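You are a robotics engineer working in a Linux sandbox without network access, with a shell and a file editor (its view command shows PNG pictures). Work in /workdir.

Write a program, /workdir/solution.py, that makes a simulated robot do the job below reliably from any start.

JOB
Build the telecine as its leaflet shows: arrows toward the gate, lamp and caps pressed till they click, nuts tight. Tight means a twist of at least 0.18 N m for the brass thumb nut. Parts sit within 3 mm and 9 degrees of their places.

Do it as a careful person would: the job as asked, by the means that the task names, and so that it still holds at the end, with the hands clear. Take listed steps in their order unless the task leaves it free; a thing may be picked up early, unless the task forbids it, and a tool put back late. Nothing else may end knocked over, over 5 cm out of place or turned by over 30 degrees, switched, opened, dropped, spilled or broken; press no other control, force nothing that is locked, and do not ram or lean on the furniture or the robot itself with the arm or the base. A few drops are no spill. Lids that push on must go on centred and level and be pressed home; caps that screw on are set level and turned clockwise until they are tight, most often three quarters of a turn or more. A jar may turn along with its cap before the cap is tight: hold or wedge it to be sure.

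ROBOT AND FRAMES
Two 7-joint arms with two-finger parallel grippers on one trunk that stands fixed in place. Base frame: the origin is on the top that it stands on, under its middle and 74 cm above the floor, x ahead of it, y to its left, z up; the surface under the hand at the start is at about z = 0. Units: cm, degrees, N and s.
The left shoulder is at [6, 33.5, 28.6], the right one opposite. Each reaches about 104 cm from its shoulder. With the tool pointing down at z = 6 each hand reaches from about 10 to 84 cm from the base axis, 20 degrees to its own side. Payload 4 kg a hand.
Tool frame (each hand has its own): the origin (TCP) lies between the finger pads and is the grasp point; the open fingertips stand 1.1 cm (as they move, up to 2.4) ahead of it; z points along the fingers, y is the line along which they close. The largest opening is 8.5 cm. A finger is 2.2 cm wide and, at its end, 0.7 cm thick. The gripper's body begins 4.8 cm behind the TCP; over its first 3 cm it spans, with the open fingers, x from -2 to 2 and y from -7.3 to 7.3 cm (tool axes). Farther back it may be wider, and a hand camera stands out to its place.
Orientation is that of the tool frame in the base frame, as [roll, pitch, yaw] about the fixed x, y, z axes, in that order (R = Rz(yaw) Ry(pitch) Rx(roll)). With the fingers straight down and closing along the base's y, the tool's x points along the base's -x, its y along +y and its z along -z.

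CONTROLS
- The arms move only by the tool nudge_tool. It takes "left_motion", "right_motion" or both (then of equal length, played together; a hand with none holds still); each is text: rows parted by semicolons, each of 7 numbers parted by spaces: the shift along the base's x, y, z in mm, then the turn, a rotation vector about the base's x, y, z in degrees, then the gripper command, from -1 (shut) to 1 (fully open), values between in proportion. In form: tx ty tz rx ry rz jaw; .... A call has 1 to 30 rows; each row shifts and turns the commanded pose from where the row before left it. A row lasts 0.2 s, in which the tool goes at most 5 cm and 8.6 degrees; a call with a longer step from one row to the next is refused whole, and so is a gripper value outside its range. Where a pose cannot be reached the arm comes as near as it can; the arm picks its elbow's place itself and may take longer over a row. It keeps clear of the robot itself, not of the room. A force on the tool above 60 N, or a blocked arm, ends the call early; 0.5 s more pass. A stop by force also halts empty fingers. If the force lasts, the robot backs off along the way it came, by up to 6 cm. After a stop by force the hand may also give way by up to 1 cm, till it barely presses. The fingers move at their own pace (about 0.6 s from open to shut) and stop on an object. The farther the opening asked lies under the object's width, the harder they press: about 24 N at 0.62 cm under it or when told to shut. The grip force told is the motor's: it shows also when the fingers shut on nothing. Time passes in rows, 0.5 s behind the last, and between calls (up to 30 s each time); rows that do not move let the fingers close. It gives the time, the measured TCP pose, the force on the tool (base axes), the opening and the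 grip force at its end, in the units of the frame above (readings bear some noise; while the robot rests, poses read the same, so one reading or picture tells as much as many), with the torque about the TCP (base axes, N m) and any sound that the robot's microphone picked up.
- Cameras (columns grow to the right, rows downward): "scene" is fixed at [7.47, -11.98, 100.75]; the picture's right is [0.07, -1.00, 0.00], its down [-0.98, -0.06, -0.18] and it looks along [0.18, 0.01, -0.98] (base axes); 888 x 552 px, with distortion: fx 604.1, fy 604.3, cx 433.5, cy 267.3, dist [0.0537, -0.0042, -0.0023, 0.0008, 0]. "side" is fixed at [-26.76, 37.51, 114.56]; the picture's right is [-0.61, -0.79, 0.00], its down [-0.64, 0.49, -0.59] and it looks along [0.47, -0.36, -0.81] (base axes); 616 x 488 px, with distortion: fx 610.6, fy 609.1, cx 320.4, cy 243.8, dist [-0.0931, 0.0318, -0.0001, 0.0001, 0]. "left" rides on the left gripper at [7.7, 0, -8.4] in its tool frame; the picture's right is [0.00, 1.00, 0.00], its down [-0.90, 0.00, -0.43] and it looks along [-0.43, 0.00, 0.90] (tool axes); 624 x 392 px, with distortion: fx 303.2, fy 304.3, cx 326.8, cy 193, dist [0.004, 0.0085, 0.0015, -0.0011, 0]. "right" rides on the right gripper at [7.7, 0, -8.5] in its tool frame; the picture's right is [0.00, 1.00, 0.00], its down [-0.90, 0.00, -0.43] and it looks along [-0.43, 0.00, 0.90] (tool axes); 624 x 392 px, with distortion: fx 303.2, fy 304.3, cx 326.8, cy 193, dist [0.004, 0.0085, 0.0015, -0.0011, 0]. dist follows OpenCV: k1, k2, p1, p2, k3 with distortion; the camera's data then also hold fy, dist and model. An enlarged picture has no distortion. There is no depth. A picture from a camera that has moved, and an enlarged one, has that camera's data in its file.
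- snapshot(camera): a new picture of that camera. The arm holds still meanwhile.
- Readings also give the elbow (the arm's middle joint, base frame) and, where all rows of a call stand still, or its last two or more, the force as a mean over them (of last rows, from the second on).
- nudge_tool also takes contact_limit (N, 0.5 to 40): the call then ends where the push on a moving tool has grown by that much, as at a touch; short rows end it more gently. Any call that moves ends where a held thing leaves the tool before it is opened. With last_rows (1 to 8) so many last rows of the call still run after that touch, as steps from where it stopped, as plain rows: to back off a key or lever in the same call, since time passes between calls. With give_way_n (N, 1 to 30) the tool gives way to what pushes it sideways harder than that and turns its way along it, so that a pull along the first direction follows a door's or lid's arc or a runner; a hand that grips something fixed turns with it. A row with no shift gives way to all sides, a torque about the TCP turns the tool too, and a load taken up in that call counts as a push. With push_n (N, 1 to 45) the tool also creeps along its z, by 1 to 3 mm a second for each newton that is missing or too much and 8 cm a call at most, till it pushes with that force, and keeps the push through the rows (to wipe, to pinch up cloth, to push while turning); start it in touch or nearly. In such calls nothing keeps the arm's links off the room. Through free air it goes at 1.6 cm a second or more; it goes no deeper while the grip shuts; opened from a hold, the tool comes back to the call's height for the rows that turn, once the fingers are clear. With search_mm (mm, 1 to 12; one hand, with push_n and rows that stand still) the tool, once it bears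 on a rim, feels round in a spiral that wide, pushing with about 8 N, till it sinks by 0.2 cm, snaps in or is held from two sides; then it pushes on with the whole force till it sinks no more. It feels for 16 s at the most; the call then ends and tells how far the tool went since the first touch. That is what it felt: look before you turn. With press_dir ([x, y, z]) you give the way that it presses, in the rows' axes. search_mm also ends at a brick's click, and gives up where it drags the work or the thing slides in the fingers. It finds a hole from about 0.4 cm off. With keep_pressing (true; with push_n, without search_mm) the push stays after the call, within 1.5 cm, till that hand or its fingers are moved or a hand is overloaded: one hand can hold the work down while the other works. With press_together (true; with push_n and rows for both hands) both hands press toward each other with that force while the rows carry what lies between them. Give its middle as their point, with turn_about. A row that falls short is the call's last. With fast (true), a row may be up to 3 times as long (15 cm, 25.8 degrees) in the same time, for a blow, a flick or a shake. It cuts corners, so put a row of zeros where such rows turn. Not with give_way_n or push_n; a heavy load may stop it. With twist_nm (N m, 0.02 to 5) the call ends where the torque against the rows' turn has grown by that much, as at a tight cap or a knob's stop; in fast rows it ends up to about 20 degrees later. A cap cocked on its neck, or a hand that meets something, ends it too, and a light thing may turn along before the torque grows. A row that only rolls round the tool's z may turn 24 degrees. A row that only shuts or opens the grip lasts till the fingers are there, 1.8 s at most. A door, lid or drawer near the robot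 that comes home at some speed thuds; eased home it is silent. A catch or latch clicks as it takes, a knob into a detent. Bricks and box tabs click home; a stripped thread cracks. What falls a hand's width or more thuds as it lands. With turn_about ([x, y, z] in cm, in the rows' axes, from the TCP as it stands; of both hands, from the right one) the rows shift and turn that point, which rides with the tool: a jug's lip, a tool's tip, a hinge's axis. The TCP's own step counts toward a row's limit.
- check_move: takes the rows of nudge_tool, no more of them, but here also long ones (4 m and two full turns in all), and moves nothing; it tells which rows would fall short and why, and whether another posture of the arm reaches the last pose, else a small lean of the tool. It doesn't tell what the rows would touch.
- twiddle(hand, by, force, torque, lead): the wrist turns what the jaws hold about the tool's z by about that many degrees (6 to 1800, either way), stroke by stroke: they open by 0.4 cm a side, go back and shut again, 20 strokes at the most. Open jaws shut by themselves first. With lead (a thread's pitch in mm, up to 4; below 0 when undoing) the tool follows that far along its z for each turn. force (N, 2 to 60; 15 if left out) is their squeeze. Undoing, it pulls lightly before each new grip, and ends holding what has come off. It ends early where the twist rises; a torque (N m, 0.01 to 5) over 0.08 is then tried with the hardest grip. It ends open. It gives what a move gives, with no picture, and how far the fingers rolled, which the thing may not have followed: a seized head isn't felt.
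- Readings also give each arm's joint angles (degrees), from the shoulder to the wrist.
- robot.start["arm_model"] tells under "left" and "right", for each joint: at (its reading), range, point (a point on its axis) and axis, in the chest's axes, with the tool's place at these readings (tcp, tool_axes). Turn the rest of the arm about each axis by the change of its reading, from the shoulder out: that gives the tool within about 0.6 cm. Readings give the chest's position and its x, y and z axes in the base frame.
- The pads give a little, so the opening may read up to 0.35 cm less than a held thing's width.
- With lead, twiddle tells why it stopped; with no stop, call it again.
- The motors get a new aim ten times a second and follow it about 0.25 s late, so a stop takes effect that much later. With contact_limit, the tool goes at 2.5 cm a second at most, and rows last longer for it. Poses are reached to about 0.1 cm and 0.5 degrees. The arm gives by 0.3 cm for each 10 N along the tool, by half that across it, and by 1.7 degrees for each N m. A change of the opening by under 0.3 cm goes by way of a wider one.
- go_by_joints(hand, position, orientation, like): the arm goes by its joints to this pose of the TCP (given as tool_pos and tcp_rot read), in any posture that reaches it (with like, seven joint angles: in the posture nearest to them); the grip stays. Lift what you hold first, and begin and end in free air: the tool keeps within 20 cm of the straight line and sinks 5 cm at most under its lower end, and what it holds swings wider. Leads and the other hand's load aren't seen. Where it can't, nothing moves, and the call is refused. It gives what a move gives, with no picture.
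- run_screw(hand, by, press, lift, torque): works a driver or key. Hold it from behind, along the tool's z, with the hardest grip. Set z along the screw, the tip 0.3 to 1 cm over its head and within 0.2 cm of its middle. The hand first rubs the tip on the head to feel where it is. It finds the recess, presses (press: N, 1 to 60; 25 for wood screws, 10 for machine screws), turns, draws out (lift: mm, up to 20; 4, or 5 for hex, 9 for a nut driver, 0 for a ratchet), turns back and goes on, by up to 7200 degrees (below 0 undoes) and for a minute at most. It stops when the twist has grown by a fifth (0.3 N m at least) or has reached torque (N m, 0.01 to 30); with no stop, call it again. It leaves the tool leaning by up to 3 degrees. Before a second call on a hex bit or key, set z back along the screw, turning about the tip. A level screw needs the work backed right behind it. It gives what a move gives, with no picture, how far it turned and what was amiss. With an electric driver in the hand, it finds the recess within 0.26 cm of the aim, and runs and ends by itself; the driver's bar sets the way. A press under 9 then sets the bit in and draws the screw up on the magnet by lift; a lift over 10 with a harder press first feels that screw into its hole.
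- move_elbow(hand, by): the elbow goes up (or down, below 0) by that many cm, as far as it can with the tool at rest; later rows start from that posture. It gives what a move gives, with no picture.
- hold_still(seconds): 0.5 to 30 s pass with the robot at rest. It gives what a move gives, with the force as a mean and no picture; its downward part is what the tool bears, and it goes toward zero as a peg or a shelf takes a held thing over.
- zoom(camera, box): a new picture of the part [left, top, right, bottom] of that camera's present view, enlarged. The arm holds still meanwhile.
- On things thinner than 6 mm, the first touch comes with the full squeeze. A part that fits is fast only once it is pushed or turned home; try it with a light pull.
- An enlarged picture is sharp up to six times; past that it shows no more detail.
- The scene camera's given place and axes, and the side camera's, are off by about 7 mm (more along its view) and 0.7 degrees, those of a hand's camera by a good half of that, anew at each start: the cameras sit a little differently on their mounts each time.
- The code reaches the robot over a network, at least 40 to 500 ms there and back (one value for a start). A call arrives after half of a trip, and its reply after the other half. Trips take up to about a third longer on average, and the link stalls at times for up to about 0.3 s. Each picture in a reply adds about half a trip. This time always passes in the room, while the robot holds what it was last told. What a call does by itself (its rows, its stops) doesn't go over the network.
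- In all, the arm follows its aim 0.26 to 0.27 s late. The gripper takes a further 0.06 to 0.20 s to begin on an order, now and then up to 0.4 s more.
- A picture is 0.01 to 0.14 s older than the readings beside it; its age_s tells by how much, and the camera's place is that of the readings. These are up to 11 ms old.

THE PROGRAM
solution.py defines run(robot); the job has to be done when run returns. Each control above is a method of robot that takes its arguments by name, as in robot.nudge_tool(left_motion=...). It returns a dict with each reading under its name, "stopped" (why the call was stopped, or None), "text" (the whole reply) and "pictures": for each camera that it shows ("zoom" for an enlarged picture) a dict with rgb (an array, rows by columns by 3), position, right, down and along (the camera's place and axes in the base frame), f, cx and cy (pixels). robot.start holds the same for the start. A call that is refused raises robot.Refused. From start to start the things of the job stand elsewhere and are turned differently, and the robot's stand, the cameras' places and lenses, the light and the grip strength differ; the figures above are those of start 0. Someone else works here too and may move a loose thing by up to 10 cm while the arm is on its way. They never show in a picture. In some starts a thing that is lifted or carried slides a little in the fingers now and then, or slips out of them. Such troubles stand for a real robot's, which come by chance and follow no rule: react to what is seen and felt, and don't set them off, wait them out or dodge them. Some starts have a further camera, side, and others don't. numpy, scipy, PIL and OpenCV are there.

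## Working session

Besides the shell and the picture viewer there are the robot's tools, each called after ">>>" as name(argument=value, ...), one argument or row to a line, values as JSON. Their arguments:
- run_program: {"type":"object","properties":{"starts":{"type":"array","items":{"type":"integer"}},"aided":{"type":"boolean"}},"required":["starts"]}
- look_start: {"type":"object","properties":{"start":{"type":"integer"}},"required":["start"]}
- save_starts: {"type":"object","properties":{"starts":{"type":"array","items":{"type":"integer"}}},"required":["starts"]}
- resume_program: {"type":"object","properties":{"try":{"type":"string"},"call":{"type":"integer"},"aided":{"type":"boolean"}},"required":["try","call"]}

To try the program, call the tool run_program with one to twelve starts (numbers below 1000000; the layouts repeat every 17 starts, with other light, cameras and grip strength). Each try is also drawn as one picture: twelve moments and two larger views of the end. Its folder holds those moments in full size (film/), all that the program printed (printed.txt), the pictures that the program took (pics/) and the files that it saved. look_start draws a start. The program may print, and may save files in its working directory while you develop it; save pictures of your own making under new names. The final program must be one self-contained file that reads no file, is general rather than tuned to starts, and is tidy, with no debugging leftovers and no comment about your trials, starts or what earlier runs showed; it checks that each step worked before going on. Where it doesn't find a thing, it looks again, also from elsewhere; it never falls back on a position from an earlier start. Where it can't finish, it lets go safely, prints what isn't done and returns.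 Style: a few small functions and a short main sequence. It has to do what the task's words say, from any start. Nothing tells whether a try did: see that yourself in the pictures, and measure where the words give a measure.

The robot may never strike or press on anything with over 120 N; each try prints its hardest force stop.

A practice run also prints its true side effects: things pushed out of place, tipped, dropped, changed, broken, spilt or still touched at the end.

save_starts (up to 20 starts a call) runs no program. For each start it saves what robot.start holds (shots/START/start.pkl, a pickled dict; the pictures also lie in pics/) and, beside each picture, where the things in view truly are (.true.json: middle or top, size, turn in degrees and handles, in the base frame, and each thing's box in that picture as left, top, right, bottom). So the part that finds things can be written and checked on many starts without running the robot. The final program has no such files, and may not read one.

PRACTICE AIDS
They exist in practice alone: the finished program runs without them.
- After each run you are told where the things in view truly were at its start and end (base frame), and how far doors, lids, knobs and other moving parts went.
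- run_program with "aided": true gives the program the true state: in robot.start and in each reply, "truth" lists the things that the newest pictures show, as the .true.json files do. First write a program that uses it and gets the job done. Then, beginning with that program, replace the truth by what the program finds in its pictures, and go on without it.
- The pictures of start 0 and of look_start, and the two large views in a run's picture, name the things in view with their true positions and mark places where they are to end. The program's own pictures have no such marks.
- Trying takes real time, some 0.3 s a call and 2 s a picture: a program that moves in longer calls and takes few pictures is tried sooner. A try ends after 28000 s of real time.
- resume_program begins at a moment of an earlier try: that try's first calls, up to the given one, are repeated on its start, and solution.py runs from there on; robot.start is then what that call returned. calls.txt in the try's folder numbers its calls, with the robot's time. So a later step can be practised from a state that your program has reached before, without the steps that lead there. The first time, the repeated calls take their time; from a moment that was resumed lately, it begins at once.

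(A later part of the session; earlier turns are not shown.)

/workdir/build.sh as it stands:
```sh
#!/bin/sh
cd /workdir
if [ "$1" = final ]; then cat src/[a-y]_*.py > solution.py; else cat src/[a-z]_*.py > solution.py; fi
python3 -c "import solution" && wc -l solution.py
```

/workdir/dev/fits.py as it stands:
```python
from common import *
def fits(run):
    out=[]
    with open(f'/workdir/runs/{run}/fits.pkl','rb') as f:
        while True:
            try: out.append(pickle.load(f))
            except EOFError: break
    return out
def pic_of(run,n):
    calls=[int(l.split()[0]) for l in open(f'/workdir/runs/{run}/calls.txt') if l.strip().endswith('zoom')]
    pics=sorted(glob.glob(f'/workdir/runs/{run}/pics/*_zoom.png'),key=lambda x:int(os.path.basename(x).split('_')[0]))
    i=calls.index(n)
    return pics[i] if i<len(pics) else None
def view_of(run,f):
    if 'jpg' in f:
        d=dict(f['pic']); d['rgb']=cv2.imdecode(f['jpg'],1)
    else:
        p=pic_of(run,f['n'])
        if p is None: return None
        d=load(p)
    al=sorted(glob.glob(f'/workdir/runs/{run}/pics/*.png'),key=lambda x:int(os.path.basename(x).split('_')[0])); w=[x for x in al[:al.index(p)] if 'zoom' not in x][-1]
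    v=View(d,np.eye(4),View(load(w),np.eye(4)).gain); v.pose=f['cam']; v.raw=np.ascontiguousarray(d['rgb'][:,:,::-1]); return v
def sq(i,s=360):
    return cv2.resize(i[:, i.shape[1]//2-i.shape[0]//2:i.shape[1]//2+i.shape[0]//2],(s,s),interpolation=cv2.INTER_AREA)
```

```bash
cd /workdir && cat src/c_room.py src/d_hand.py
```

```text
# ---------------------------------------------------------------- what is on the table

CELL = 0.5
GRID = np.stack(np.meshgrid(np.arange(-40, 100, CELL), np.arange(-130, 130, CELL), [0]), -1)[:, :, 0]


class Table:
    """What the pictures have shown so far: the deck, the loose things and where the table is bare."""

    def __init__(self):
        self.deck = None
        self.seated = []        # the kinds and seats of the parts that are on the deck
        self.dropped = set()    # the kinds of which a part may have fallen over
        self.forget()

    def forget(self):
        self.things = []
        self.bare = np.zeros(GRID.shape[:2], bool)
        self.room = np.full(GRID.shape[:2], -50.0)      # distance from anything large or unseen

    def deck_mask(self, view):
        mask = np.zeros(view.rgb.shape[:2], np.uint8)
        if self.deck is not None:
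            corners = [(*corner, z) for grown, z in ((0.6, 0), (0.6, DECK[Z]), (-2.5, 8))
                       for corner in rectangle(DECK[X] + grown, DECK[Y] + grown)]
            between = np.concatenate([np.linspace(a, b, 8) for a, b in product(corners, corners)])
            cv2.fillConvexPoly(mask, cv2.convexHull(np.int32(view.pixels(moved(self.deck, between)).round())), 1)
        return mask > 0

    def take_in(self, view):
        """Adds what a picture shows and drops the things in whose place it shows bare table."""
        table, masks, value = view.colours
        deck = self.deck_mask(view)
        seen = [thing for colour, mask in masks.items() for thing in patches(view, colour, mask & ~deck, table | deck, value, 1.4)
                if thing.bare > 0.65]
        seen = [thing for thing in seen if thing.colour != 'plain' or not any(
            norm(thing.at - other.at) < other.length / 2 for other in seen if other.colour != 'plain')]
        wide_open = ndimage.binary_erosion(table, iterations=2)
        for thing in list(self.things):
            again = [new for new in seen if new.colour == thing.colour and norm(new.at[:2] - thing.at[:2]) < 2.2]
            if sampled(wide_open, view.pixels(thing.at[None])) or (again and not thing.kind):
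                self.things.remove(thing)
            elif again:
                seen.remove(again[0])
        self.things += seen
        points = GRID.reshape(-1, 3)
        pixels = view.pixels(points)
        shown = view.shows(pixels) & (view.scale(points) > 3)
        self.bare |= (shown & sampled(ndimage.binary_dilation(wide_open) | deck, pixels)).reshape(self.bare.shape)
        large = ndimage.distance_transform_edt(~self.bare, CELL) > 4
        self.room = ndimage.distance_transform_edt(~large, CELL) - ndimage.distance_transform_edt(large, CELL) - 4

    def clear(self, place, radius, colour=None):
        """Forgets the things around a place, or only those of one colour."""
        self.things = [thing for thing in self.things
                       if norm(thing.at - place) > radius or colour not in (None, thing.colour)]

    def add(self, kind, pose):
        """Notes a part whose pose is known, in place of what was seen there."""
        self.clear(pose[:3, 3], 2, kind.colour)
        self.things.append(Thing(kind.colour, pose, *sorted(kind.size[:2]), kind=kind))
        return self.things[-1]

    def room_at(self, points):
        return sampled(self.room, (points - GRID[0, 0])[..., :2] / CELL)

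    def seat_pose(self, seat):
        return self.deck @ shift(*seat[:3]) @ turn(Z, seat[3])

    def seat_poses(self, kind, seat):
        """All the poses in which a part of that kind fits the seat."""
        return [self.seat_pose(seat) @ turn(Z, yaw) for yaw in range(0, 360, kind.symmetry)]

    def free_places(self, hands, without=None):
        """A few places with bare table around them, near the deck and handy for an arm."""
        points = GRID[::3, ::3].reshape(-1, 3)
        room = np.minimum(self.room_at(points) - 3, self.gaps(np.c_[points, 0 * points[:, Z]], self.solids(without)))
        reach = abs(cdist(points[:, :2], [hand.shoulder[:2] for hand in hands]) - 45)
        merit = (np.minimum(room, 8) - 0.1 * norm(points - self.deck[:3, 3], axis=1)
                 - (reach.min(1) - 16).clip(0) - (reach.max(1) - 18).clip(0, 2))
        for _ in range(4):
            place = points[merit.argmax()]
            merit[(norm(points - place, axis=1) < 12) | (room < 4)] = -np.inf
            yield place

    def solids(self, without=None):
        """All that stands on the table but one thing or seat, as boxes with rounded corners."""
        def solid(pose, size, rounded):
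            half = np.divide(size, 2)
            top = pose[Z, 3] + abs(pose[Z, :3]) @ half
            if abs(pose[Z, Z]) < 0.9:
                return [*pose[:2, 3], 1, 0, 0, 0, norm(np.sort(half)[1:]), top]
            return [*pose[:2, 3], *pose[:2, X], *half[:2] * (not rounded), half[X] * rounded, top]

        boxes = [solid(thing.pose, thing.kind.size, thing.kind.round) if thing.kind else
                 solid(thing.pose, (thing.length, thing.length, min(thing.length, 5)), True)
                 for thing in self.things if thing is not without]
        if self.deck is not None:
            boxes.append(solid(self.deck @ shift(z=DECK[Z] / 2), DECK, False))
            for kind in LEAFLET:
                for seat in kind.seats:
                    pose = self.seat_pose(seat)
                    mouth = pose @ shift(z=kind.depth - kind.size[Z] / 2)
                    if (kind, seat) in self.seated and seat is not without:
                        boxes.append(solid(pose, kind.size, kind.round))
                    elif kind.reversible:
                        boxes.append(solid(mouth, (0.8, 0.8, 0), True))
                    if not kind.round:
                        boxes.append(solid(mouth, (kind.size[X] + 0.8, kind.size[Y] + 0.8, 0), False))
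        return np.reshape(boxes, (-1, 8))

    def gaps(self, balls, solids):
        """How far each ball is from the solids."""
        x, y, cos, sin, half_x, half_y, radius, top = solids.T
        dx, dy = balls[:, :1] - x, balls[:, 1:2] - y
        beside = np.hypot((abs(dx * cos + dy * sin) - half_x).clip(0), (abs(dy * cos - dx * sin) - half_y).clip(0))
        return np.hypot((beside - radius).clip(0), (balls[:, 2:3] - top).clip(0)).min(1, initial=50) - balls[:, 3]

    def headroom(self, balls):
        """How far each ball is from large or unseen things, which are taken to rise steeply."""
        return np.maximum(self.room_at(balls[:, :3]) + (balls[:, Z] - 3).clip(0) / 4, balls[:, Z] - 38) - balls[:, 3]


# ---------------------------------------------------------------- the robot

UPPER_ARM, FOREARM, WRIST = 42.08, 31.43, 30.95
JOINT_LIMITS = np.array([170, 120, 170, 143.5, 170, 112, 168])
TRUNK = np.r_[np.linspace((-0.5, 0, 10, 2.5), (-16, 0, 70, 2.5), 16), [(0, 0, 2, 6.3), (-13, 0, 80, 13)],
              [(x, y, 9.5, 1.8) for x in range(-8, 7, 2) for y in (-1.5, 1.5)]]     # as balls: x, y, z, radius


def tool(yaw, tilt=0):
    """Fingers down with the camera toward yaw, then tilted so that the camera comes over them."""
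    return turn(Z, yaw) @ turn(X, 180) @ turn(Y, tilt)


def fingertip(opening):
    """How far the fingertips stand ahead of the TCP."""
    return np.sqrt(5.7 ** 2 - (opening / 2 - 0.6) ** 2) - 3.3


@cache
def gripper(opening):
    """Balls (x, y, z and radius in the tool frame) that fill the hand."""
    half, tip = opening / 2, fingertip(opening)
    side = [(x * (1.1 - r), half + r, tip - back, r) for x in (-1, 0, 1)
            for back, r in ((0.38, 0.38), (1.1, 0.42), (2, 0.6), (3, 0.68))]
    side += [(0, half + 1.55, tip - 4.7, 1.5), (0, half / 2 + 3.1, -4.6, 1.8), (0, 4.5, -7, 2), (0, 1.5, -7, 2.3),
             (5, 2.5, -16, 2.8)]
    middle = [(7.8, 0, -10, 2.1), (5, 0, -11.5, 1.6), (0, 0, -11.5, 4), *((0, 0, -z, 4.8) for z in (17, 22, 27))]
    return np.r_[side, np.multiply(side, (1, -1, 1, 1)), middle]


def apart(balls, others):
    """How far each ball is from the others."""
    return (cdist(balls[:, :3], others[:, :3]) - others[:, 3]).min(1) - balls[:, 3]


class Camera:
    """A camera with the correction of its given pose."""

    def __init__(self, robot, name):
        self.robot, self.name, self.fix, self.calibrated = robot, name, np.eye(4), False

    def snapshot(self):
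        return View(self.robot.snapshot(camera=self.name)['pictures'][self.name], self.fix)

    def zoom(self, whole, point, radius):
        """An enlarged picture of a place that the snapshot shows."""
        half = np.minimum(whole.scale(point) * radius * whole.size / whole.size[1], whole.size / 2)
        middle = np.clip(whole.pixels(point), half, whole.size - half)
        box = [round(value) for value in (*middle - half, *middle + half)]
        return View(self.robot.zoom(camera=self.name, box=box)['pictures']['zoom'], self.fix, whole.gain)


class Hand(Camera):
    """One arm with its gripper and camera."""

    def __init__(self, robot, name):
        super().__init__(robot, name)
        self.side = 1 if name == 'left' else -1
        self.shoulder = np.add(robot.start['chest position'], [*robot.start['arm_model'][name]['point'][0][:2], 0])
        self.column = np.r_[[(*self.shoulder[:2], z, 4.8) for z in range(0, 24, 2)], [(*self.shoulder, 7)]]
        self.read(robot.start)
        self.aim = self.pose        # the pose last commanded
        self.opening = 8.5          # the opening last commanded
        self.part = None            # the thing in the fingers
        self.grip = None            # the tool's pose in the frame of that thing
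        self.seen = None            # that thing's pose in the tool's frame as the camera has seen it
        self.lost = None            # the kind of a part that has slipped out and is still to be looked for
        self.clicked = False
        self.usable = True
        self.refused = []           # poses above the work that turned out to be out of reach

    def read(self, reply):
        rotation = Rotation.from_euler('xyz', reply[self.name + '_tcp_rot'], degrees=True)
        self.pose = placed(reply[self.name + '_tool_pos'], rotation.as_matrix())
        self.joints = np.array(reply[self.name + '_joint angles'])
        self.width = reply[self.name + '_grip_width']
        for sound in re.findall('snap|click|pop', str(reply.get('heard'))):
            self.clicked = sound != 'pop'
        return reply

    def posture(self, pose):
        """The joint angles that give the pose with the elbow up, or None."""
        wrist = moved(pose, (0, 0, -WRIST)) - self.shoulder
        if not 24 < norm(wrist) < 72:
            return None
        elbow = np.arccos((wrist @ wrist - UPPER_ARM ** 2 - FOREARM ** 2) / (2 * UPPER_ARM * FOREARM))
        lean = np.arccos(wrist[Z] / norm(wrist)) - np.arcsin(FOREARM * np.sin(elbow) / norm(wrist))
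        swing, lean, elbow = np.degrees([np.arctan2(wrist[Y], wrist[X]), lean, elbow])
        rest = turn(Y, -lean - elbow) @ turn(Z, -swing) @ pose
        sign = 1 if rest[X, Z] > -0.5 * abs(rest[Y, Z]) else -1
        roll, spin = np.degrees(np.arctan2(*sign * np.array([(rest[Y, Z], -rest[Z, Y]), (rest[X, Z], rest[Z, X])])))
        bend = sign * np.degrees(np.arccos(min(rest[Z, Z], 1)))
        joints = np.array([-self.side * swing, lean, 0, elbow, self.side * roll, bend, self.side * spin])
        return joints if np.all(abs(joints) < JOINT_LIMITS) else None

    def frames(self, joints):
        """The poses of the elbow and of the tool at these joint angles."""
        q = joints * [-self.side, 1, self.side, 1, self.side, 1, self.side]
        elbow = shift(*self.shoulder) @ turn(Z, q[0]) @ turn(Y, q[1]) @ shift(z=UPPER_ARM)
        wrist = elbow @ turn(Z, q[2]) @ turn(Y, q[3]) @ shift(z=FOREARM)
        return elbow, wrist @ turn(Z, q[4]) @ turn(Y, q[5]) @ turn(Z, q[6] + 180) @ shift(z=WRIST)

    def body(self, joints, opening):
        """Balls that fill the hand and the arm at these joint angles."""
        elbow, pose = self.frames(joints)
        hand = gripper(round(opening, 1))
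        arm = np.r_[np.linspace(moved(pose, (0, 0, -WRIST)), elbow[:3, 3], 6), np.linspace(elbow[:3, 3], self.shoulder, 8)[1:5]]
        return np.r_[np.c_[moved(pose, hand[:, :3]), hand[:, 3]], np.c_[arm, np.full(len(arm), 5.5)]]

    def motion(self, changes):
        jaw = min(self.opening / 4.25 - 1, 1)
        rows = (' '.join(f'{value:.4f}' for value in (*10 * row[:3], *row[3:], jaw)) for row in changes)
        return {self.name + '_motion': '; '.join(rows)}

    def can_reach(self, pose):
        reply = self.robot.check_move(**self.motion([change_between(self.aim, pose) / 6] * 6))
        return 'fall short' not in reply['text']

    def rows(self, changes, **options):
        reply = self.read(self.robot.nudge_tool(**self.motion(changes), **options))
        if reply['stopped'] or 'push_n' in options:
            self.aim = self.pose
        self.check_hold()
        return reply['stopped']

    def move(self, pose, step=2.5, **options):
        """Goes straight to the pose; tells why it was stopped on the way, if it was."""
        change, self.aim = change_between(self.aim, pose), pose
        count = min(30, int(max(norm(change[:3]) / step, norm(change[3:]) / 8)) + 1)
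        return self.rows([change / count] * count, **options)

    def settle(self, pose):
        """Comes down on a pose again and again till it is met closely."""
        for _ in range(6):
            self.move(pose)
            if norm(self.pose[:2, 3] - pose[:2, 3]) < 0.05:
                return
            self.move(shift(z=0.15) @ pose)

    def swing(self, pose):
        """Goes to the pose by the joints."""
        joints = self.posture(pose)
        angles = Rotation.from_matrix(pose[:3, :3]).as_euler('xyz', degrees=True)
        reply = self.read(self.robot.go_by_joints(hand=self.name, position=pose[:3, 3].tolist(),
                                                  orientation=angles.tolist(), like=joints.tolist()))
        self.aim = self.pose if reply['stopped'] else pose
        self.check_hold()
        if not near(self.pose, pose, 1, 3):
            raise Setback(f'the {self.name} arm did not arrive')

    def open(self, opening):
        self.opening = opening
        self.rows([np.zeros(6)])

    def push(self, newtons, cm, **options):
        """Creeps down with that force for as long as that distance takes."""
        self.rows([np.zeros(6)] * min(30, 4 + int(6 * cm)), push_n=newtons, press_dir=[0, 0, -1], **options)

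    def wiggle(self, newtons):
        """Turns the held part to and fro about its axis while pushing it down."""
        self.rows([np.eye(6)[5] * step for step in [1.5] * 7 + [-1.5] * 14 + [1.5] * 7], push_n=newtons,
                  press_dir=[0, 0, -1], turn_about=(self.held_pose() - self.pose)[:3, 3].tolist())

    def twiddle(self, degrees, torque):
        """Screws down what is between the fingers; tells whether the twist has reached that torque."""
        reply = self.read(self.robot.twiddle(hand=self.name, by=degrees, lead=1, torque=torque))
        self.aim, self.opening = self.pose, self.width
        return 'torque asked' in reply['text']

    def check_hold(self):
        if self.part and self.width < 0.8:
            self.part, self.lost = None, self.part.kind
            raise Setback(f'the {self.lost.name} has slipped out')

    def held_pose(self):
        return self.pose @ inv(self.grip)
```

```bash
cd /workdir && cat src/e_plan.py
```

```text
# ---------------------------------------------------------------- planning

HOVER = 15.0        # height of the TCP between places
PLAY = 1.1          # how much wider than a part the fingers open
YAWS = range(0, 360, 15)
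TILTS = (0, 10, -10, 20, -20, 30, -30, 40, -40, 50, -50, 60)


def above(pose):
    """Where the tool waits over a pose; a tilted one also draws back."""
    rise = max(HOVER - pose[Z, 3], 0)
    return shift(*-0.6 * rise * pose[:2, Z], rise) @ pose


def tilt_cost(pose):
    return 50 * (1 + pose[Z, Z]) + 20 * abs(pose[Z, X])


def lookout(hand, bearing):
    """A pose high over the table, at a bearing from the shoulder that counts outward."""
    return shift(*hand.shoulder[:2], 45) @ turn(Z, hand.side * bearing) @ shift(x=32) @ tool(90 * hand.side)


def parked(hand):
    return lookout(hand, 25)


def grips(part, tilt, angles):
    """Tool poses in the part's frame that grip it at that tilt, each with a way in which it can be set down.

    A part that is not upright can be set down with the tool tilted the other way, which turns it by a quarter.
    """
    kind, up = part.kind, part.pose[Z, :3]
    frames = [turn(Z, angle) for angle in angles]
    for frame, roll in product(frames + [frames[0] @ turn(Y, angle) for angle in (90, -90)], range(0, 360, 90)):
        closing, rest = frame[:3, X], (frame @ turn(X, roll)).T
        if abs(closing @ up) > 0.5 or kind.uprightness(rest) < kind.uprightness(part.pose) - 0.8:
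            continue
        sideways = unit(np.cross(up, closing))
        grip = placed((0, 0, 0), np.c_[sideways, closing, np.cross(sideways, closing)]) @ turn(Y, tilt)
        if (rest @ grip)[Z, Z] < -0.45:
            tip = 0.7 * grip[:3, Z]
            for way_up in (unit(up - closing * (closing @ up)), rest[Z, :3]):
                spread = 1.3 * abs(closing @ up) + 1.1 * abs(grip[:3, X] @ way_up) - kind.extent(way_up) / 2
                height = spread + kind.tip if way_up[Z] > 0.9 else max(spread + 0.25, -0.7)
                tip += way_up * (height - tip @ way_up)
            yield placed(tip, grip) @ shift(z=-fingertip(kind.extent(closing))), rest


class Planner:
    """Judges poses of one hand among the things on the table, while the other arm is at those joint angles."""

    def __init__(self, table, hand, other, joints, without=None):
        self.table, self.hand, self.solids, self.costs = table, hand, table.solids(without), {}
        self.robot = np.r_[TRUNK, other.column, other.body(joints, 8.5)]

    def gaps(self, joints, opening):
        """The distances of the arm from small things, from the robot itself and from large things."""
        balls = self.hand.body(joints, opening)
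        fore = balls[:-5]
        return (np.minimum(self.table.gaps(fore, self.solids), fore[:, Z] - 1.3 * fore[:, 3] + 0.5),
                np.r_[apart(balls, self.robot), apart(fore, self.hand.column)], self.table.headroom(fore))

    def cost(self, pose, opening):
        """How awkward it is to come down to the pose from above; infinite where that can't be done."""
        key = (opening, *(pose.round(2) + 0).flat)
        if key not in self.costs:
            postures = list(map(self.hand.posture, np.linspace(pose, above(pose), 4 if pose[Z, 3] < HOVER else 1)))
            if (any(joints is None for joints in postures) or np.ptp(postures, axis=0).max() > 70
                    or any(near(above(pose), bad, 2, 12) for bad in self.hand.refused)):
                self.costs[key] = np.inf
            else:
                outside = -self.table.room_at(moved(pose, [(0, 0, -WRIST)]))[0]
                stretch = norm(pose[:2, 3] - self.hand.shoulder[:2]) - 48
                self.costs[key] = (max(self.strain(joints, opening) for joints in postures)
                                   + np.clip(outside / 2, 0, 6) + max(stretch / 4, 0))
        return self.costs[key]

    def strain(self, joints, opening):
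        small, robot, large = self.gaps(joints, opening)
        if small.min() < 0.1 or robot.min() < 0.4 or large.min() < -1:
            return np.inf
        return (0.4 * np.exp(-small / 0.6).sum() + 8 / (robot.min() - 0.39) + 8 / (large.min() + 1.4)
                + 2 * np.sum((joints / JOINT_LIMITS) ** 8) + abs(joints - self.hand.joints)[-1] / 150)

    def approach(self, pose, width):
        """The cost of coming down around a part of that width, and the opening for it, narrow only if it must be."""
        cost = self.cost(pose, width + PLAY)
        return (cost, width + PLAY) if cost < np.inf else (self.cost(pose, width + 0.4) + 40, width + 0.5)

    def best(self, poses, opening):
        """The cost of the least awkward pose, with its index."""
        return min((self.cost(pose, opening), index) for index, pose in enumerate(poses))

    def routes(self, goal):
        """Lists of poses by which the arm can swing to the goal without touching anything."""
        hand = self.hand

        def least_gaps(joints):
            return [gaps.min() for gaps in self.gaps(joints, max(hand.width, 3))]

        ends = hand.joints, hand.posture(goal)
        halfway = placed((hand.pose + goal)[:3, 3] / 2, hand.frames(np.mean(ends, 0))[1])
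        rise, sink = (placed((*pose[:2, 3], max(30, pose[Z, 3])), pose) for pose in (hand.pose, goal))
        over = [lookout(hand, hand.side * bearing_of(pose[:3, 3] - hand.shoulder)) for pose in (hand.pose, goal)]
        high = [[lookout(hand, bearing)] for bearing in (0, -30, 30)] + [over[:1], over[1:], over]
        ways = [[], *([shift(z=z) @ halfway] for z in (0, 8, 16)), [rise], [sink], [rise, sink],
                *high, *([rise, *poses, sink] for poses in high)]
        for margins, stops in product([(2.5, 3, 2.5), (1.5, 2, 0), (1, 1, -5)], ways):
            needed = np.min([margins, *map(least_gaps, ends)], 0) - 0.5
            postures = [ends[0], *map(hand.posture, stops), ends[1]]
            if all(joints is not None for joints in postures) and all(
                    np.all(least_gaps(joints) >= needed)
                    for a, b in zip(postures, postures[1:]) for joints in np.linspace(a, b, 20)):
                yield [*stops, goal]


class Cell:
    """The robot at its table. One hand works at a time while the other is parked."""

    def __init__(self, robot):
        self.robot, self.table, self.scene = robot, Table(), Camera(robot, 'scene')
        self.hands = [Hand(robot, 'left'), Hand(robot, 'right')]
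        self.working = self.hands[0]
        self.deck_views = []        # the hand, its pose and its picture for each view by which the deck was measured
        for picture in robot.start['pictures'].values():
            self.table.take_in(View(picture, np.eye(4)))

    def other(self, hand):
        return self.hands[hand is self.hands[0]]

    def planner(self, hand, without=None):
        other = self.other(hand)
        return Planner(self.table, hand, other, other.posture(parked(other)), without)

    def change_cost(self, hand):
        return 2 * (hand is not self.working) + 2 * (not hand.calibrated) if hand.usable else np.inf

    def swing(self, hand, goal):
        other = self.other(hand)
        for route in islice(Planner(self.table, hand, other, other.joints).routes(goal), 4):
            try:
                for pose in route:
                    hand.swing(pose)
                return
            except self.robot.Refused:
                continue
        hand.refused.append(goal)
        raise Setback(f'the {hand.name} arm found no way')

    def park(self, hand):
        if not near(hand.pose, parked(hand), 1, 3):
            self.swing(hand, parked(hand))

    def travel(self, hand, goal):
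        self.park(self.other(hand))
        self.working = hand
        self.swing(hand, goal)

    def reach(self, poses_at, opening, without=None):
        """The best hand and the best of the poses that poses_at(yaw, tilt) gives."""
        best = (np.inf, None, None)
        for tilt, hand in product(TILTS, self.hands):
            extra = tilt_cost(tool(0, tilt)) + self.change_cost(hand)
            if extra < best[0]:
                poses = [poses_at(yaw, tilt) for yaw in YAWS]
                cost, index = self.planner(hand, without).best(poses, opening)
                best = min(best, (cost + extra, hand, poses[index]), key=itemgetter(0))
        if best[1] is None:
            raise Setback('no hand reaches the place')
        return best[1:]

    def carry(self, planners, part, goals_for, angles, care):
        """The cheapest way to take a part to one of goals_for(rest): cost, hand, grip and goal."""
        best, kind = (np.inf, None, None, None), part.kind
        for tilt, hand in product(TILTS, self.hands):
            extra = care * tilt_cost(tool(0, tilt)) + self.change_cost(hand)
            for grip, rest in grips(part, tilt, angles) if extra < best[0] else ():
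                pose, width = part.pose @ grip, kind.extent(grip[:3, Y])
                askew = 0 if kind.round else abs(grip[Y, Y]) * (3 + 60 * abs(grip[X, Y]))
                cost = extra + askew + 30 * abs(pose[Z, Y]) + 50 * (1 - kind.uprightness(rest))
                if cost < best[0] and (cost := cost + planners[hand].approach(pose, width)[0]) < best[0]:
                    goals = goals_for(rest)
                    more, index = planners[hand].best([goal @ grip for goal in goals], width + 0.8)
                    best = min(best, (cost + more, hand, grip, goals[index]), key=itemgetter(0))
        return best

    def plan(self, part, seat):
        """Hand and grip for a part, and the pose to set it down in first where it can't go straight to its seat."""
        def to_seat(thing):
            return self.carry(planners, thing, lambda _: self.table.seat_poses(kind, seat), kind.grips, 1)

        planners = {hand: self.planner(hand, part) for hand in self.hands}
        kind, best, upright = part.kind, (np.inf,), part.pose[Z, Z] > 0.999
        if upright and part.at[Z] < DECK[Z]:
            best = (*to_seat(part)[:3], None)
        angles = YAWS if upright and not kind.round else kind.grips
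        for place in self.table.free_places(self.hands, part) if best[0] > 22 else ():
            cost, hand, grip, goal = self.carry(planners, part, lambda rest: kind.resting(place, rest), angles, 0.15)
            if cost < np.inf:
                standing = replace(part, pose=goal if goal[Z, Z] > 0.9 else kind.resting(place, TOP)[0])
                best = min(best, (0.5 * cost + to_seat(standing)[0], hand, grip, goal), key=itemgetter(0))
        if best[0] == np.inf:
            raise Setback(f'no hand can take the {kind.name}')
        return best[1:]
```

```bash
cd /workdir && cat src/f_work.py src/z_debug.py
```

```text
# ---------------------------------------------------------------- looking

DECK_POINTS = np.array(list(product(np.arange(-13.5, 14, 0.5), np.arange(-8, 8.5, 0.5), [DECK[Z] + 1.2])))


def look_around(cell):
    """Snapshots of the table from the scene camera and from ever new places of the hands, with their cameras."""
    yield cell.scene, cell.scene.snapshot()
    for bearing, hand in product((25, -15, 55, -50, 85), [cell.working, cell.other(cell.working)]):
        try:
            cell.travel(hand, lookout(hand, bearing))
        except Setback:
            continue
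        for camera in (hand, cell.scene):
            yield camera, camera.snapshot()


def find_deck(cell):
    for camera, view in look_around(cell):
        for guess in spot_decks(view):
            deck, _, share = fit_deck([camera.zoom(view, guess[:3, 3], 17)], guess, camera_freedom=(0, 0, 1, 0, 0, 0))
            if share > 0.35:
                cell.table.deck = deck
                cell.table.take_in(view)
                return
    raise Setback('the base of the telecine is not to be seen')


def lose_deck(cell):
    cell.deck_views = []
    raise Setback('the deck is not where it was')


def calibrate(cell, hand):
    """Finds how the hand's camera truly sits, and where the deck truly is, from views of the deck; gives these."""
    table, planner, stands, views = cell.table, cell.planner(hand), [], []
    toward = bearing_of(table.deck[:3, 3] - hand.shoulder)
    for along, yaw in ((-7, -90), (7, -45), (-7, 0), (7, 45), (0, 90)):
        poses = [shift(*moved(table.deck, (along, 0, 20))) @ tool(toward + yaw + more, tilt)
                 for tilt in (0, 30, -30) for more in (0, 20, -20)]
        stands += islice((pose for pose in poses if planner.cost(pose, 8.5) < np.inf), 1)
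    if len(stands) < 3:
        hand.usable = False
        raise Setback(f'the {hand.name} hand cannot look at the deck')
    for pose in stands:
        cell.travel(hand, pose)
        views.append(hand.snapshot())
    fits = [fit_deck([view], table.deck, reach) for view in views[:2] for reach in (1.5, 3)]
    fits += [fit_deck([view], guess) for view in views for guess in spot_decks(view)[:1]]
    deck, fix, share = fit_deck(views, max(fits, key=itemgetter(2))[0], 1.6, camera_freedom=(0.5,) * 6)
    if share < 0.3:
        lose_deck(cell)
    table.deck, hand.fix, hand.calibrated = deck, hand.fix @ fix, True
    for view in views:
        view.pose = view.pose @ fix
    return [(hand, pose, view) for pose, view in zip(stands, views)]


def calibrate_scene(cell):
    """Corrects the scene camera by the deck, and maps the table anew with it."""
    scene, table = cell.scene, cell.table
    view = scene.zoom(scene.snapshot(), table.deck[:3, 3], 18)
    for guess in spot_decks(view)[:1]:
        if near(guess, table.deck, 5, 5) and not scene.calibrated:
            rough = inv(view.pose) @ table.deck @ inv(guess) @ view.pose
            view.pose = view.pose @ rough
            scene.fix = rough @ fit_deck([view], table.deck, freedom=FIXED, camera_freedom=(0.7,) * 6)[1]
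            scene.calibrated = True
    table.forget()
    table.take_in(scene.snapshot())


def survey(cell):
    """Finds the deck, calibrates the cameras on it and maps the table."""
    for hand in sorted(cell.hands, key=lambda hand: -hand.side * hand.pose[Y, 3]):
        cell.park(hand)
    find_deck(cell)
    hand = max(cell.hands, key=lambda hand: (hand.usable, -abs(norm(cell.table.deck[:2, 3] - hand.shoulder[:2]) - 40)))
    views = calibrate(cell, hand)
    cell.park(hand)
    calibrate_scene(cell)
    cell.deck_views = views


def follow_deck(cell, view):
    """Measures the deck anew in a hand's picture."""
    deck, _, share = fit_deck([view], cell.table.deck, 0.6)
    if share < 0.15:
        lose_deck(cell)
    cell.table.deck = deck


def hover(cell, hand, pose):
    """Brings a hand over a pose and makes sure that it can come down to it."""
    if not hand.calibrated:
        calibrate(cell, hand)
    cell.travel(hand, above(pose))
    if not hand.can_reach(pose):
        hand.refused.append(above(pose))
        raise Setback(f'the {hand.name} hand does not reach down there')


def places_on_table(cell, kind, views, tried):
    """Where the views, one after the other, show things that may be a part of that kind, the likeliest first."""
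    def doubt(thing):
        return 3 * (abs(thing.width - 0.2 - min(kind.size[:2])) + abs(np.log(thing.shade / kind.shade))) * (not thing.kind)

    for _, view in views:
        cell.table.take_in(view)
        while likely := [thing for thing in cell.table.things if thing.colour == kind.colour
                         and thing.kind in (None, kind) and (doubt(thing) < 7 or kind.colour != 'plain')
                         and all(norm(thing.at - place) > 2.5 for place in tried)]:
            tried.append(min(likely, key=doubt).at)
            yield tried[-1]


def places_on_deck(cell, kind):
    """The roller tops where such a part belongs, then the places on the bare deck that have changed the most."""
    yield from (cell.table.seat_pose(seat)[:3, 3] for seat in kind.seats if seat[Z] > max(FLOORS))
    table, points, differences = cell.table, moved(cell.table.deck, DECK_POINTS), []
    for hand, pose, before in cell.deck_views:
        cell.travel(hand, pose)
        differences.append(difference(before, hand.snapshot(), points))
    change = np.ma.median(np.ma.array(differences), 0).filled(0).clip(0, 0.6)
    change *= table.gaps(np.c_[points, 0 * change], table.solids()) > 0.3
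    blur = np.exp(-cdist(points, points, 'sqeuclidean'))
    for _ in range(4):
        place = points[np.argmax(blur @ change)]
        change[norm(points - place, axis=1) < 3] = 0
        yield place


def close_look(cell, kind, place, heading, spread):
    """Fits a part of that kind to a picture from over the place, with the camera toward about that heading."""
    table = cell.table
    try:
        hand, pose = cell.reach(lambda yaw, tilt: above(shift(*place) @ tool(heading + spread * yaw / 360, tilt)), 5)
    except Setback:
        return None
    hover(cell, hand, pose)
    hand.open(5)
    view = hand.snapshot()
    table.clear(place, 5)
    table.take_in(view)
    place = min((thing.at for thing in table.things if thing.colour == kind.colour and norm(thing.at - place) < 3),
                key=lambda at: norm(at - place), default=place)
    if sampled(view.colours[0], view.pixels(place + np.insert(ring(1), Z, 0, 1))).all():
        return None
    fit = recognise(hand.zoom(view, place, 4.6 if kind in table.dropped else 3.8), kind, place, table.dropped)
    return None if fit and any(near(fit.pose, table.seat_pose(seat), 1.2) for _, seat in table.seated) else fit


def inspect(cell, kind, place):
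    """The part of that kind that lies at the place, or None; one that may have fallen gets up to three looks."""
    fits = [close_look(cell, kind, place, 0, 360)]
    heading, sure = bearing_of(cell.working.pose[:3, X]), CLEAR if place[Z] < DECK[Z] else 0.9
    for aside in (60, -120):
        if kind in cell.table.dropped and not any(fit and fit.share > sure for fit in fits):
            fits.append(close_look(cell, kind, place, heading + aside, 60))
    return cell.table.add(kind, best_of(filter(None, fits)).pose) if any(fits) else None


def find_part(cell, kind, places):
    """The first part of that kind that lies at one of the places, or None."""
    return next(filter(None, (inspect(cell, kind, place) for place in places)), None)


def measure(hand, kind, poses, reach, freedom=STANDING):
    """Fits a part that should be at about one of those poses under the hand."""
    return fit_part(hand.zoom(hand.snapshot(), poses[0][:3, 3], 3.4), kind, poses, reach, freedom)


def sits(hand, kind, goal):
    """Tells whether the part under the hand is in its seat, and not beside it or on the rim of its socket."""
    view = hand.zoom(hand.snapshot(), goal[:3, 3], 3.4)
    down, on_rim = (fit_part(view, kind, [shift(z=height) @ goal], 0.5) for height in (0, 0.8))
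    return (down.merit > 0 and near(down.pose, goal, 0.45)
            and (kind.round or kind.fastening or on_rim.merit < down.merit + 1))


def check_grip(hand):
    """Measures how far the part has slid down between the fingers."""
    before = hand.pose @ hand.seen
    fit = measure(hand, hand.part.kind, [shift(z=-slide) @ before for slide in (0, 0.3, 0.6, 0.9)], 0, SLIDING)
    if fit.share < FAINT:
        raise Setback(f'the {hand.part.kind.name} has shifted in the fingers')
    if (slide := before[Z, 3] - fit.pose[Z, 3]) > 0.12:
        hand.grip, hand.seen = shift(z=slide) @ hand.grip, inv(hand.pose) @ fit.pose


# ---------------------------------------------------------------- handling

def pick_up(cell, hand, part, grip):
    kind, width = part.kind, part.kind.extent(grip[:3, Y])
    _, opening = cell.planner(hand, part).approach(part.pose @ grip, width)
    hover(cell, hand, part.pose @ grip)
    hand.open(opening)
    fit = measure(hand, kind, [part.pose], 1)
    if fit.share < FAINT or not near(fit.pose, part.pose, 0.6, 20):
        raise Setback(f'the {kind.name} is not where it was')
    pose = fit.pose @ grip
    if hand.move(pose, contact_limit=6) and not near(hand.pose, pose, 0.6, 5):
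        hand.refused.append(above(pose))
        raise Setback(f'the fingers met something on their way to the {kind.name}')
    hand.open(0)
    gripped = (width if kind.round else min(kind.size)) - 0.45 < hand.width < width + 0.45
    if not gripped or part.at[Z] > DECK[Z] and hand.move(shift(z=1) @ hand.pose, contact_limit=10):
        hand.open(opening)
        raise Setback(f'the fingers missed the {kind.name}')
    held = inv(hand.pose) @ fit.pose
    held[Y, 3] = 0
    hand.part, hand.grip = part, inv(held)
    hand.seen = inv(hand.pose) @ measure(hand, kind, [hand.held_pose()], 0.3).pose
    cell.table.things.remove(part)
    hand.move(above(hand.aim))


def lift(hand):
    hand.move(shift(z=np.clip(HOVER - hand.pose[Z, 3], 0, 4 if hand.part else 2.5)) @ hand.pose)
    hand.move(above(hand.aim))


def let_go(hand):
    hand.part = None
    hand.open(hand.width + 0.8)
    lift(hand)


def bring(cell, hand, goals):
    """Carries the held part over the handiest of those poses; gives its index."""
    cost, index = cell.planner(hand).best([goal @ hand.grip for goal in goals], round(hand.width + 0.8, 1))
    if cost == np.inf:
        raise Setback(f'the {hand.name} hand cannot set the {hand.part.kind.name} down as it holds it')
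    hover(cell, hand, goals[index] @ hand.grip)
    return index


def put_down(cell, hand, goals):
    kind, goal = hand.part.kind, goals[bring(cell, hand, goals)]
    hand.move(shift(z=0.6) @ goal @ hand.grip, contact_limit=4)
    hand.push(3, 1.2)
    let_go(hand)
    cell.table.add(kind, goal)


def push_in(hand, seat):
    """Pushes the held part down into its seat, feeling for the way if it sticks; tells whether it got there."""
    proud = {'screw': 0.85, 'click': 0.45}.get(hand.part.kind.fastening, 0.3)

    def to_go():
        return hand.held_pose()[Z, 3] - seat[Z]

    hand.clicked = False
    hand.push(7, to_go())
    if to_go() > proud:
        hand.push(8, 0, search_mm=3)
        hand.push(7, to_go())
    if to_go() > proud:
        hand.wiggle(7)
    return to_go() < proud


def insert(cell, hand, seat):
    """Sets the held part on its post or in its socket, lets go of it and checks that it sits there."""
    table, kind = cell.table, hand.part.kind
    index = bring(cell, hand, table.seat_poses(kind, seat))
    follow_deck(cell, hand.snapshot())
    goal = table.seat_poses(kind, seat)[index]
    for height in (1.2, 0.5):
        check_grip(hand)
        if hand.move(shift(z=kind.depth + height) @ goal @ hand.grip, contact_limit=5):
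            raise Setback(f'the {kind.name} met something on its way to its seat')
    hand.settle(shift(z=kind.depth + 0.2) @ goal @ hand.grip)
    if not push_in(hand, seat):
        raise Setback(f'the {kind.name} does not go home')
    let_go(hand)
    if not sits(hand, kind, goal):
        hand.lost = kind
        raise Setback(f'the {kind.name} does not sit in its seat')


def deliver(cell, kind, seat):
    """Fetches a part to its seat, setting it down on the way where it has to be turned or gripped anew."""
    for _ in range(6):
        part = find_part(cell, kind, chain(places_on_table(cell, kind, look_around(cell), []), places_on_deck(cell, kind)))
        if part is None:
            raise Setback(f'no {kind.name} is to be seen')
        if any(near(part.pose, goal, 0.5, 9) and sits(cell.working, kind, goal)
               for goal in cell.table.seat_poses(kind, seat)):
            return cell.table.things.remove(part)
        hand, grip, stopover = cell.plan(part, seat)
        pick_up(cell, hand, part, grip)
        if stopover is None:
            return insert(cell, hand, seat)
        put_down(cell, hand, kind.resting(stopover[:3, 3], stopover, yaws=(0, 10, -10)))
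    raise Setback(f'found no good grip on the {kind.name}')


def press_home(cell, kind, seat):
    """Presses on a seated part with the shut fingertips; tells whether it has clicked."""
    clicked = cell.working.clicked
    top = cell.table.seat_pose(seat)[:3, 3] + (0, 0, kind.size[Z] / 2 + 0.8)
    hand, pose = cell.reach(lambda yaw, tilt: shift(*top) @ tool(yaw, tilt) @ shift(np.sign(tilt), 0, -fingertip(0)), 0)
    hover(cell, hand, pose)
    hand.open(0)
    hand.clicked = clicked
    hand.move(pose, contact_limit=5)
    for newtons in (15, 35):
        hand.push(newtons, 1)
        if hand.clicked:
            break
    hand.move(above(hand.pose))
    hand.open(5)
    return hand.clicked


def tighten(cell, kind, seat):
    """Turns a nut down its thread; tells whether the twist has got well over what is asked."""
    width = kind.size[X]
    for height, torque in ((0.5, 0.25), (0.25, 0.25), (0.1, 0.25), (0.05, 0.25), (0.05, 0.21)):
        tip = cell.table.seat_pose(seat)[:3, 3] + (0, 0, height + kind.tip - kind.size[Z] / 2)
        hand, pose = cell.reach(lambda yaw, _: shift(*tip) @ tool(yaw) @ shift(z=-fingertip(width)), width + PLAY, seat)
        hover(cell, hand, pose)
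        hand.open(width + PLAY)
        if hand.move(shift(z=0.3) @ pose, contact_limit=5):
            break
        hand.settle(pose)
        tight = hand.twiddle(1440, torque)
        hand.move(above(hand.pose))
        if tight:
            return True
    return False


# ---------------------------------------------------------------- the job

def get_ready(cell):
    """Clears up after a setback: lifts the hand, puts down what it holds and looks for what has been lost."""
    table, hand = cell.table, cell.working
    if hand.pose[Z, 3] < HOVER - 1 or hand.lost:
        lift(hand)
    if not cell.deck_views:
        survey(cell)
    if hand.part:
        kind, held = hand.part.kind, hand.held_pose()
        rest = max([TOP, BOTTOM, *kind.fallen()], key=lambda rest: rest[Z, :3] @ held[Z, :3])
        put_down(cell, hand, [goal for place in table.free_places(cell.hands) for goal in kind.resting(place, rest)])
    if hand.lost:
        kind, hand.lost = hand.lost, None
        table.dropped.add(kind)
        hand.open(8.5)
        views = chain([(hand, hand.snapshot())], islice(look_around(cell), 3))
        known = [thing.at for thing in table.things if thing.colour == kind.colour]
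        find_part(cell, kind, chain(places_on_table(cell, kind, views, known), places_on_deck(cell, kind)))


def install(cell, kind, seat):
    """Gets one part seated and fastened."""
    if (kind, seat) not in cell.table.seated:
        deliver(cell, kind, seat)
        cell.table.seated.append((kind, seat))
    if kind.fastening and not {'screw': tighten, 'click': press_home}[kind.fastening](cell, kind, seat):
        cell.table.seated.pop()
        cell.working.lost = kind
        raise Setback(f'the {kind.name} is not fast')


def persist(cell, step, tries):
    """Does a step, and tries it again after a setback; tells whether it has worked."""
    while tries > 0:
        try:
            get_ready(cell)
            step()
            return True
        except (Setback, cell.robot.Refused) as setback:
            print(f'Setback: {setback}.')
            tries -= 0.4 if cell.working.lost else 1
    return False


def run(robot):
    cell = Cell(robot)
    to_do = [(kind, seat) for kind in LEAFLET for seat in kind.seats]
    while to_do and persist(cell, lambda: install(cell, *to_do[0]), 8):
        to_do.pop(0)
    persist(cell, lambda: cell.park(cell.working), 3)
    print(f'Not fitted: {", ".join(kind.name for kind, _ in to_do)}.' if to_do else 'The telecine is built.')


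# ======== development tail
import time as _time, pickle as _pickle, os as _os, traceback as _tb, sys as _sys
np.set_printoptions(suppress=True, precision=2, linewidth=200)
_S = dict(t=0, n=0, k=0)
def _yaw(T): return round(float(np.degrees(np.arctan2(T[1, 0], T[0, 0]))), 1)
def _p(T): return None if T is None else f'{T[:3, 3]} y{_yaw(T)} t{np.degrees(np.arcsin(np.clip(T[2, 0], -1, 1))):.1f}'
_print = print
def _log(*a):
    with open('log.txt', 'a') as f: _print(f"[{_S['n']} {_S['t']:.0f}]", *a, file=f)
def print(*a): _print(f"[{_S['n']}]", *a); _log('PRINT', *a)
class _Robot:
    def __init__(s, r): s.r = r; s.start = r.start; s.Refused = r.Refused
    def __getattr__(s, name):
        def call(**k):
            _S['n'] += 1
            try: r = getattr(s.r, name)(**k)
            except s.Refused as e:
                _log('  REFUSED', name, {a: np.round(b, 1) if isinstance(b, list) else b for a, b in k.items()}, e); raise
            _S['t'] = r.get('t') or _S['t']
            if name in ('snapshot', 'zoom'): _S['truth'] = r.get('truth')
            h = k.get('hand') or next((x for x in ('left', 'right') if x + '_motion' in k), None)
            if name == 'check_move':
                if 'every row' not in r['text']: _log('  CHECK', r['text'])
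            elif h:
                extra = [l for l in r['text'].split('\n') if not l.startswith(('left_', 'right_', 'chest', 't:', 'left joints', 'right joints'))]
                fr = [f.name for f in _tb.extract_stack()[:-1] if f.name not in ('rows', 'w', 'call')][-2:]
                _log('   .', h[0], '/'.join(fr), r[h + '_tool_pos'], r[h + '_tcp_rot'], 'F', r[h + '_ft_force'], 'w', r[h + '_grip_width'], r[h + '_grasp_force'],
                     'q' + str(np.round(r[h + '_joint angles'])) if name == 'go_by_joints' or r['stopped'] else '', *extra)
            return r
        return call
def _wrap(name, show, owner=None):
    f = getattr(owner, name) if owner else globals()[name]
    def w(*a, **k):
        r = f(*a, **k); show(r, *a, **k); return r
    setattr(owner, name, w) if owner else globals().__setitem__(name, w)
def _fit(r, view, kind, poses, reach, freedom=None):
    who = [f.name for f in _tb.extract_stack() if f.name not in ('w', '_fit', 'measure', '<genexpr>', '<listcomp>')][-1]
    with open('fits.pkl', 'ab') as f: _pickle.dump(dict(n=_S['n'], who=who, kind=kind.name, poses=np.array(poses), reach=reach, freedom=freedom, merit=r.merit, share=r.share, pose=r.pose, cam=view.pose, truth=_S.get('truth')), f)
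    _log('  fit', who, kind.name, f'{r.merit:.1f} {r.share:.2f}', _p(r.pose), 'up', r.pose[2, :3].round(1), *(['d', change_between(poses[0], r.pose)] if who != 'identify' else []))
_wrap('fit_part', _fit)
def _true(kind, place):
    T = [t for t in _S.get('truth') or [] if t['name'] == kind.name and 'centre' in t]
    return min(((t['centre'], t.get('yaw'), t['tilt']) for t in T), key=lambda t: norm(t[0] - place), default='')
_wrap('recognise', lambda r, v, kind, place, d: _log(' SEEN', kind.name, place, '->', *([_p(r.pose), r.pose[2, :3].round(1), '%.1f %.2f' % r[:2]] if r else [None]), 'TRUE', _true(kind, place)))
_wrap('fit_deck', lambda r, v, *a, **k: _log('  deck', len(v), _p(r[0]), f'{r[2]:.2f}', change_between(np.eye(4), r[1]) if 'camera_freedom' in k else ''))
_wrap('plan', lambda r, c, part, seat: _log(' PLAN', part.kind.name, r[0].name, _p(part.pose @ r[1]), '->', _p(r[2])), Cell)
_wrap('install', lambda r, c, kind, seat: _log('DONE', kind.name, seat))
_wrap('take_in', lambda r, t, v: _log('    things', *[f"{x.colour[:3]}{'!' if x.kind else ''}({x.at[0]:.0f},{x.at[1]:.0f},{x.width:.1f})" for x in t.things]), Table)
_run = run
def run(robot):
    t0 = _time.time()
    try: _run(_Robot(robot))
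    except Exception: print('CRASH', _tb.format_exc())
    print('END t', _S['t'], 'wall', round(_time.time() - t0), 'cpu', round(_time.process_time()))
_routes = Planner.routes
def _routes2(s, goal):
    g = _routes(s, goal)
    for r in g:
        m = g.gi_frame.f_locals['margins']
        if m[0] < 2:
            Q = g.gi_frame.f_locals['postures']; lg = g.gi_frame.f_locals['least_gaps']
            _log('  ROUTE level', m, len(r), 'ends', np.array(lg(Q[0])), np.array(lg(Q[-1])), 'least', np.min([lg(q) for a, b in zip(Q, Q[1:]) for q in np.linspace(a, b, 20)], 0))
        yield r
Planner.routes = _routes2
```

```bash
cd /workdir && ./build.sh && cat dev/t_fall.py && cat dev/ed.py && cat dev/lg.sh && nproc && ls
```

```text
1472 solution.py
import sys; sys.path.insert(0,'/workdir/dev')
src=open('/workdir/dev/t_plan.py').read().split("if __name__")[0]; exec(src)
exec(open('/workdir/dev/drops.py').read().replace('from fits import *',''))
from multiprocessing import Pool
from fits import sq
D=drops()
def one(i):
    d=D[i]; k=KIND[d['kind']]; t=d['truth']; rng=np.random.default_rng(i); t0=time.time()
    o=f"{i} {k.name[:6]} {t['centre']} t{t['tilt']}: "
    if not d['close']: return o+'no close'
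    c=setup(int(d['run'].split('start')[1])); tb=c.table; tb.deck=d['deck']; tb.seated=[(KIND[a],next(x for x in KIND[a].seats if x==s)) for a,s in d['seated']]
    tb.things=[x for x in tb.things if x.kind is None]
    for u in d['all']:
        if u['name'] in KIND and 'centre' in u and norm(np.subtract(u['centre'],t['centre']))>.5 and all(norm(u['centre']-tb.seat_pose(s)[:3,3])>1 for _,s in tb.seated) and all(norm(x.at-u['centre'])>1 for x in tb.things):
            tb.things.append(Thing(KIND[u['name']].colour,shift(*u['centre']),min(u['size'][:2]),max(u['size'][:2])+.3))
    w,v=map(unpack,d['close'][0]); v.gain=w.gain; keep=list(tb.things); tb.take_in(w); tb.things=keep
    place=np.r_[t['centre'][:2]+rng.normal(0,.7 if t['centre'][2]>4 else .3,2),5.4 if t['centre'][2]>4 else 1.4]
    P=recognise(v,k,place,{k}); P=P and P.pose
    cv2.imwrite(f'/tmp/fall_{i}.png',sq(v.raw if P is None else draw(v,k.edges,P,v.raw.copy(),text=''),320))
    if P is None: return o+'NOT RECOGNISED'
    o+='err %.1f tilt %.0f (%.0fs) '%(norm(P[:3,3]-t['centre']),np.degrees(np.arccos(np.clip(P[2,2],-1,1))),time.time()-t0)
    p=tb.add(k,P); seat=k.seats[-1]
    for it in range(5):
        try: h,g,goal=c.plan(p,seat)
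        except Setback as e:
            o+='FAIL'; RR=[]
            for h in c.hands:
                pl=c.planner(h,p)
                for ti in TILTS:
                    for g,r in grips(p,ti,YAWS if not k.round and p.pose[2,2]>.999 else k.grips):
                        Q=[h.posture(x) for x in np.linspace(p.pose@g,above(p.pose@g),4)]
                        if all(q is not None for q in Q):
                            G=np.min([[x.min() for x in pl.gaps(q,k.extent(g[:3,Y])+PLAY)] for q in Q],0); RR.append((np.minimum(G-(.1,.4,-1),0).sum(),h.name[0],ti,g[:3,1].round(1),round(r[2,2]),G))
            for r in sorted(RR,key=lambda r:-r[0])[:3]: o+='\n    '+' '.join(map(str,r[1:]))
            break
        c.working=h; h.calibrated=True; o+=' %s%s'%(h.name[0].upper(),tl(p.pose@g))
        if goal is None: break
        o+='>%d,up%.0f'%(tl(goal@g),goal[2,2]); p.pose=goal@(BOTTOM if k.reversible and goal[2,2]<-.9 else TOP)
    return o+' %.0fs'%(time.time()-t0)
if __name__=='__main__':
    for r in Pool(2).imap(one,list(map(int,sys.argv[1:])) or range(len(D))): print(r,flush=True)
def sub(f,a,b,n=1):
    f='/workdir/src/'+next(x for x in __import__('os').listdir('/workdir/src') if x.startswith(f)); s=open(f).read(); assert s.count(a)==n,(f,a,s.count(a)); open(f,'w').write(s.replace(a,b))
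def cut(f,a,b,new):
    f='/workdir/src/'+next(x for x in __import__('os').listdir('/workdir/src') if x.startswith(f)); s=open(f).read(); i=s.index(a); j=s.index(b,i+1) if b else len(s); open(f,'w').write(s[:i]+new+s[j:])
#!/bin/sh
# lg.sh run from to
awk -v a=$2 -v b=$3 '{n=substr($1,2)+0; if(n>=a&&n<=b)print}' /workdir/runs/$1/log.txt | grep -v "${4:-things\|settle}" | sed 's/  */ /g; s/\[-\?1[78][0-9]\.[0-9], /[/' | cut -c1-${5:-230}
2
build.sh
dev
pics
runs
shots
solution.py
src
src_012
src_mid
start0
view
```

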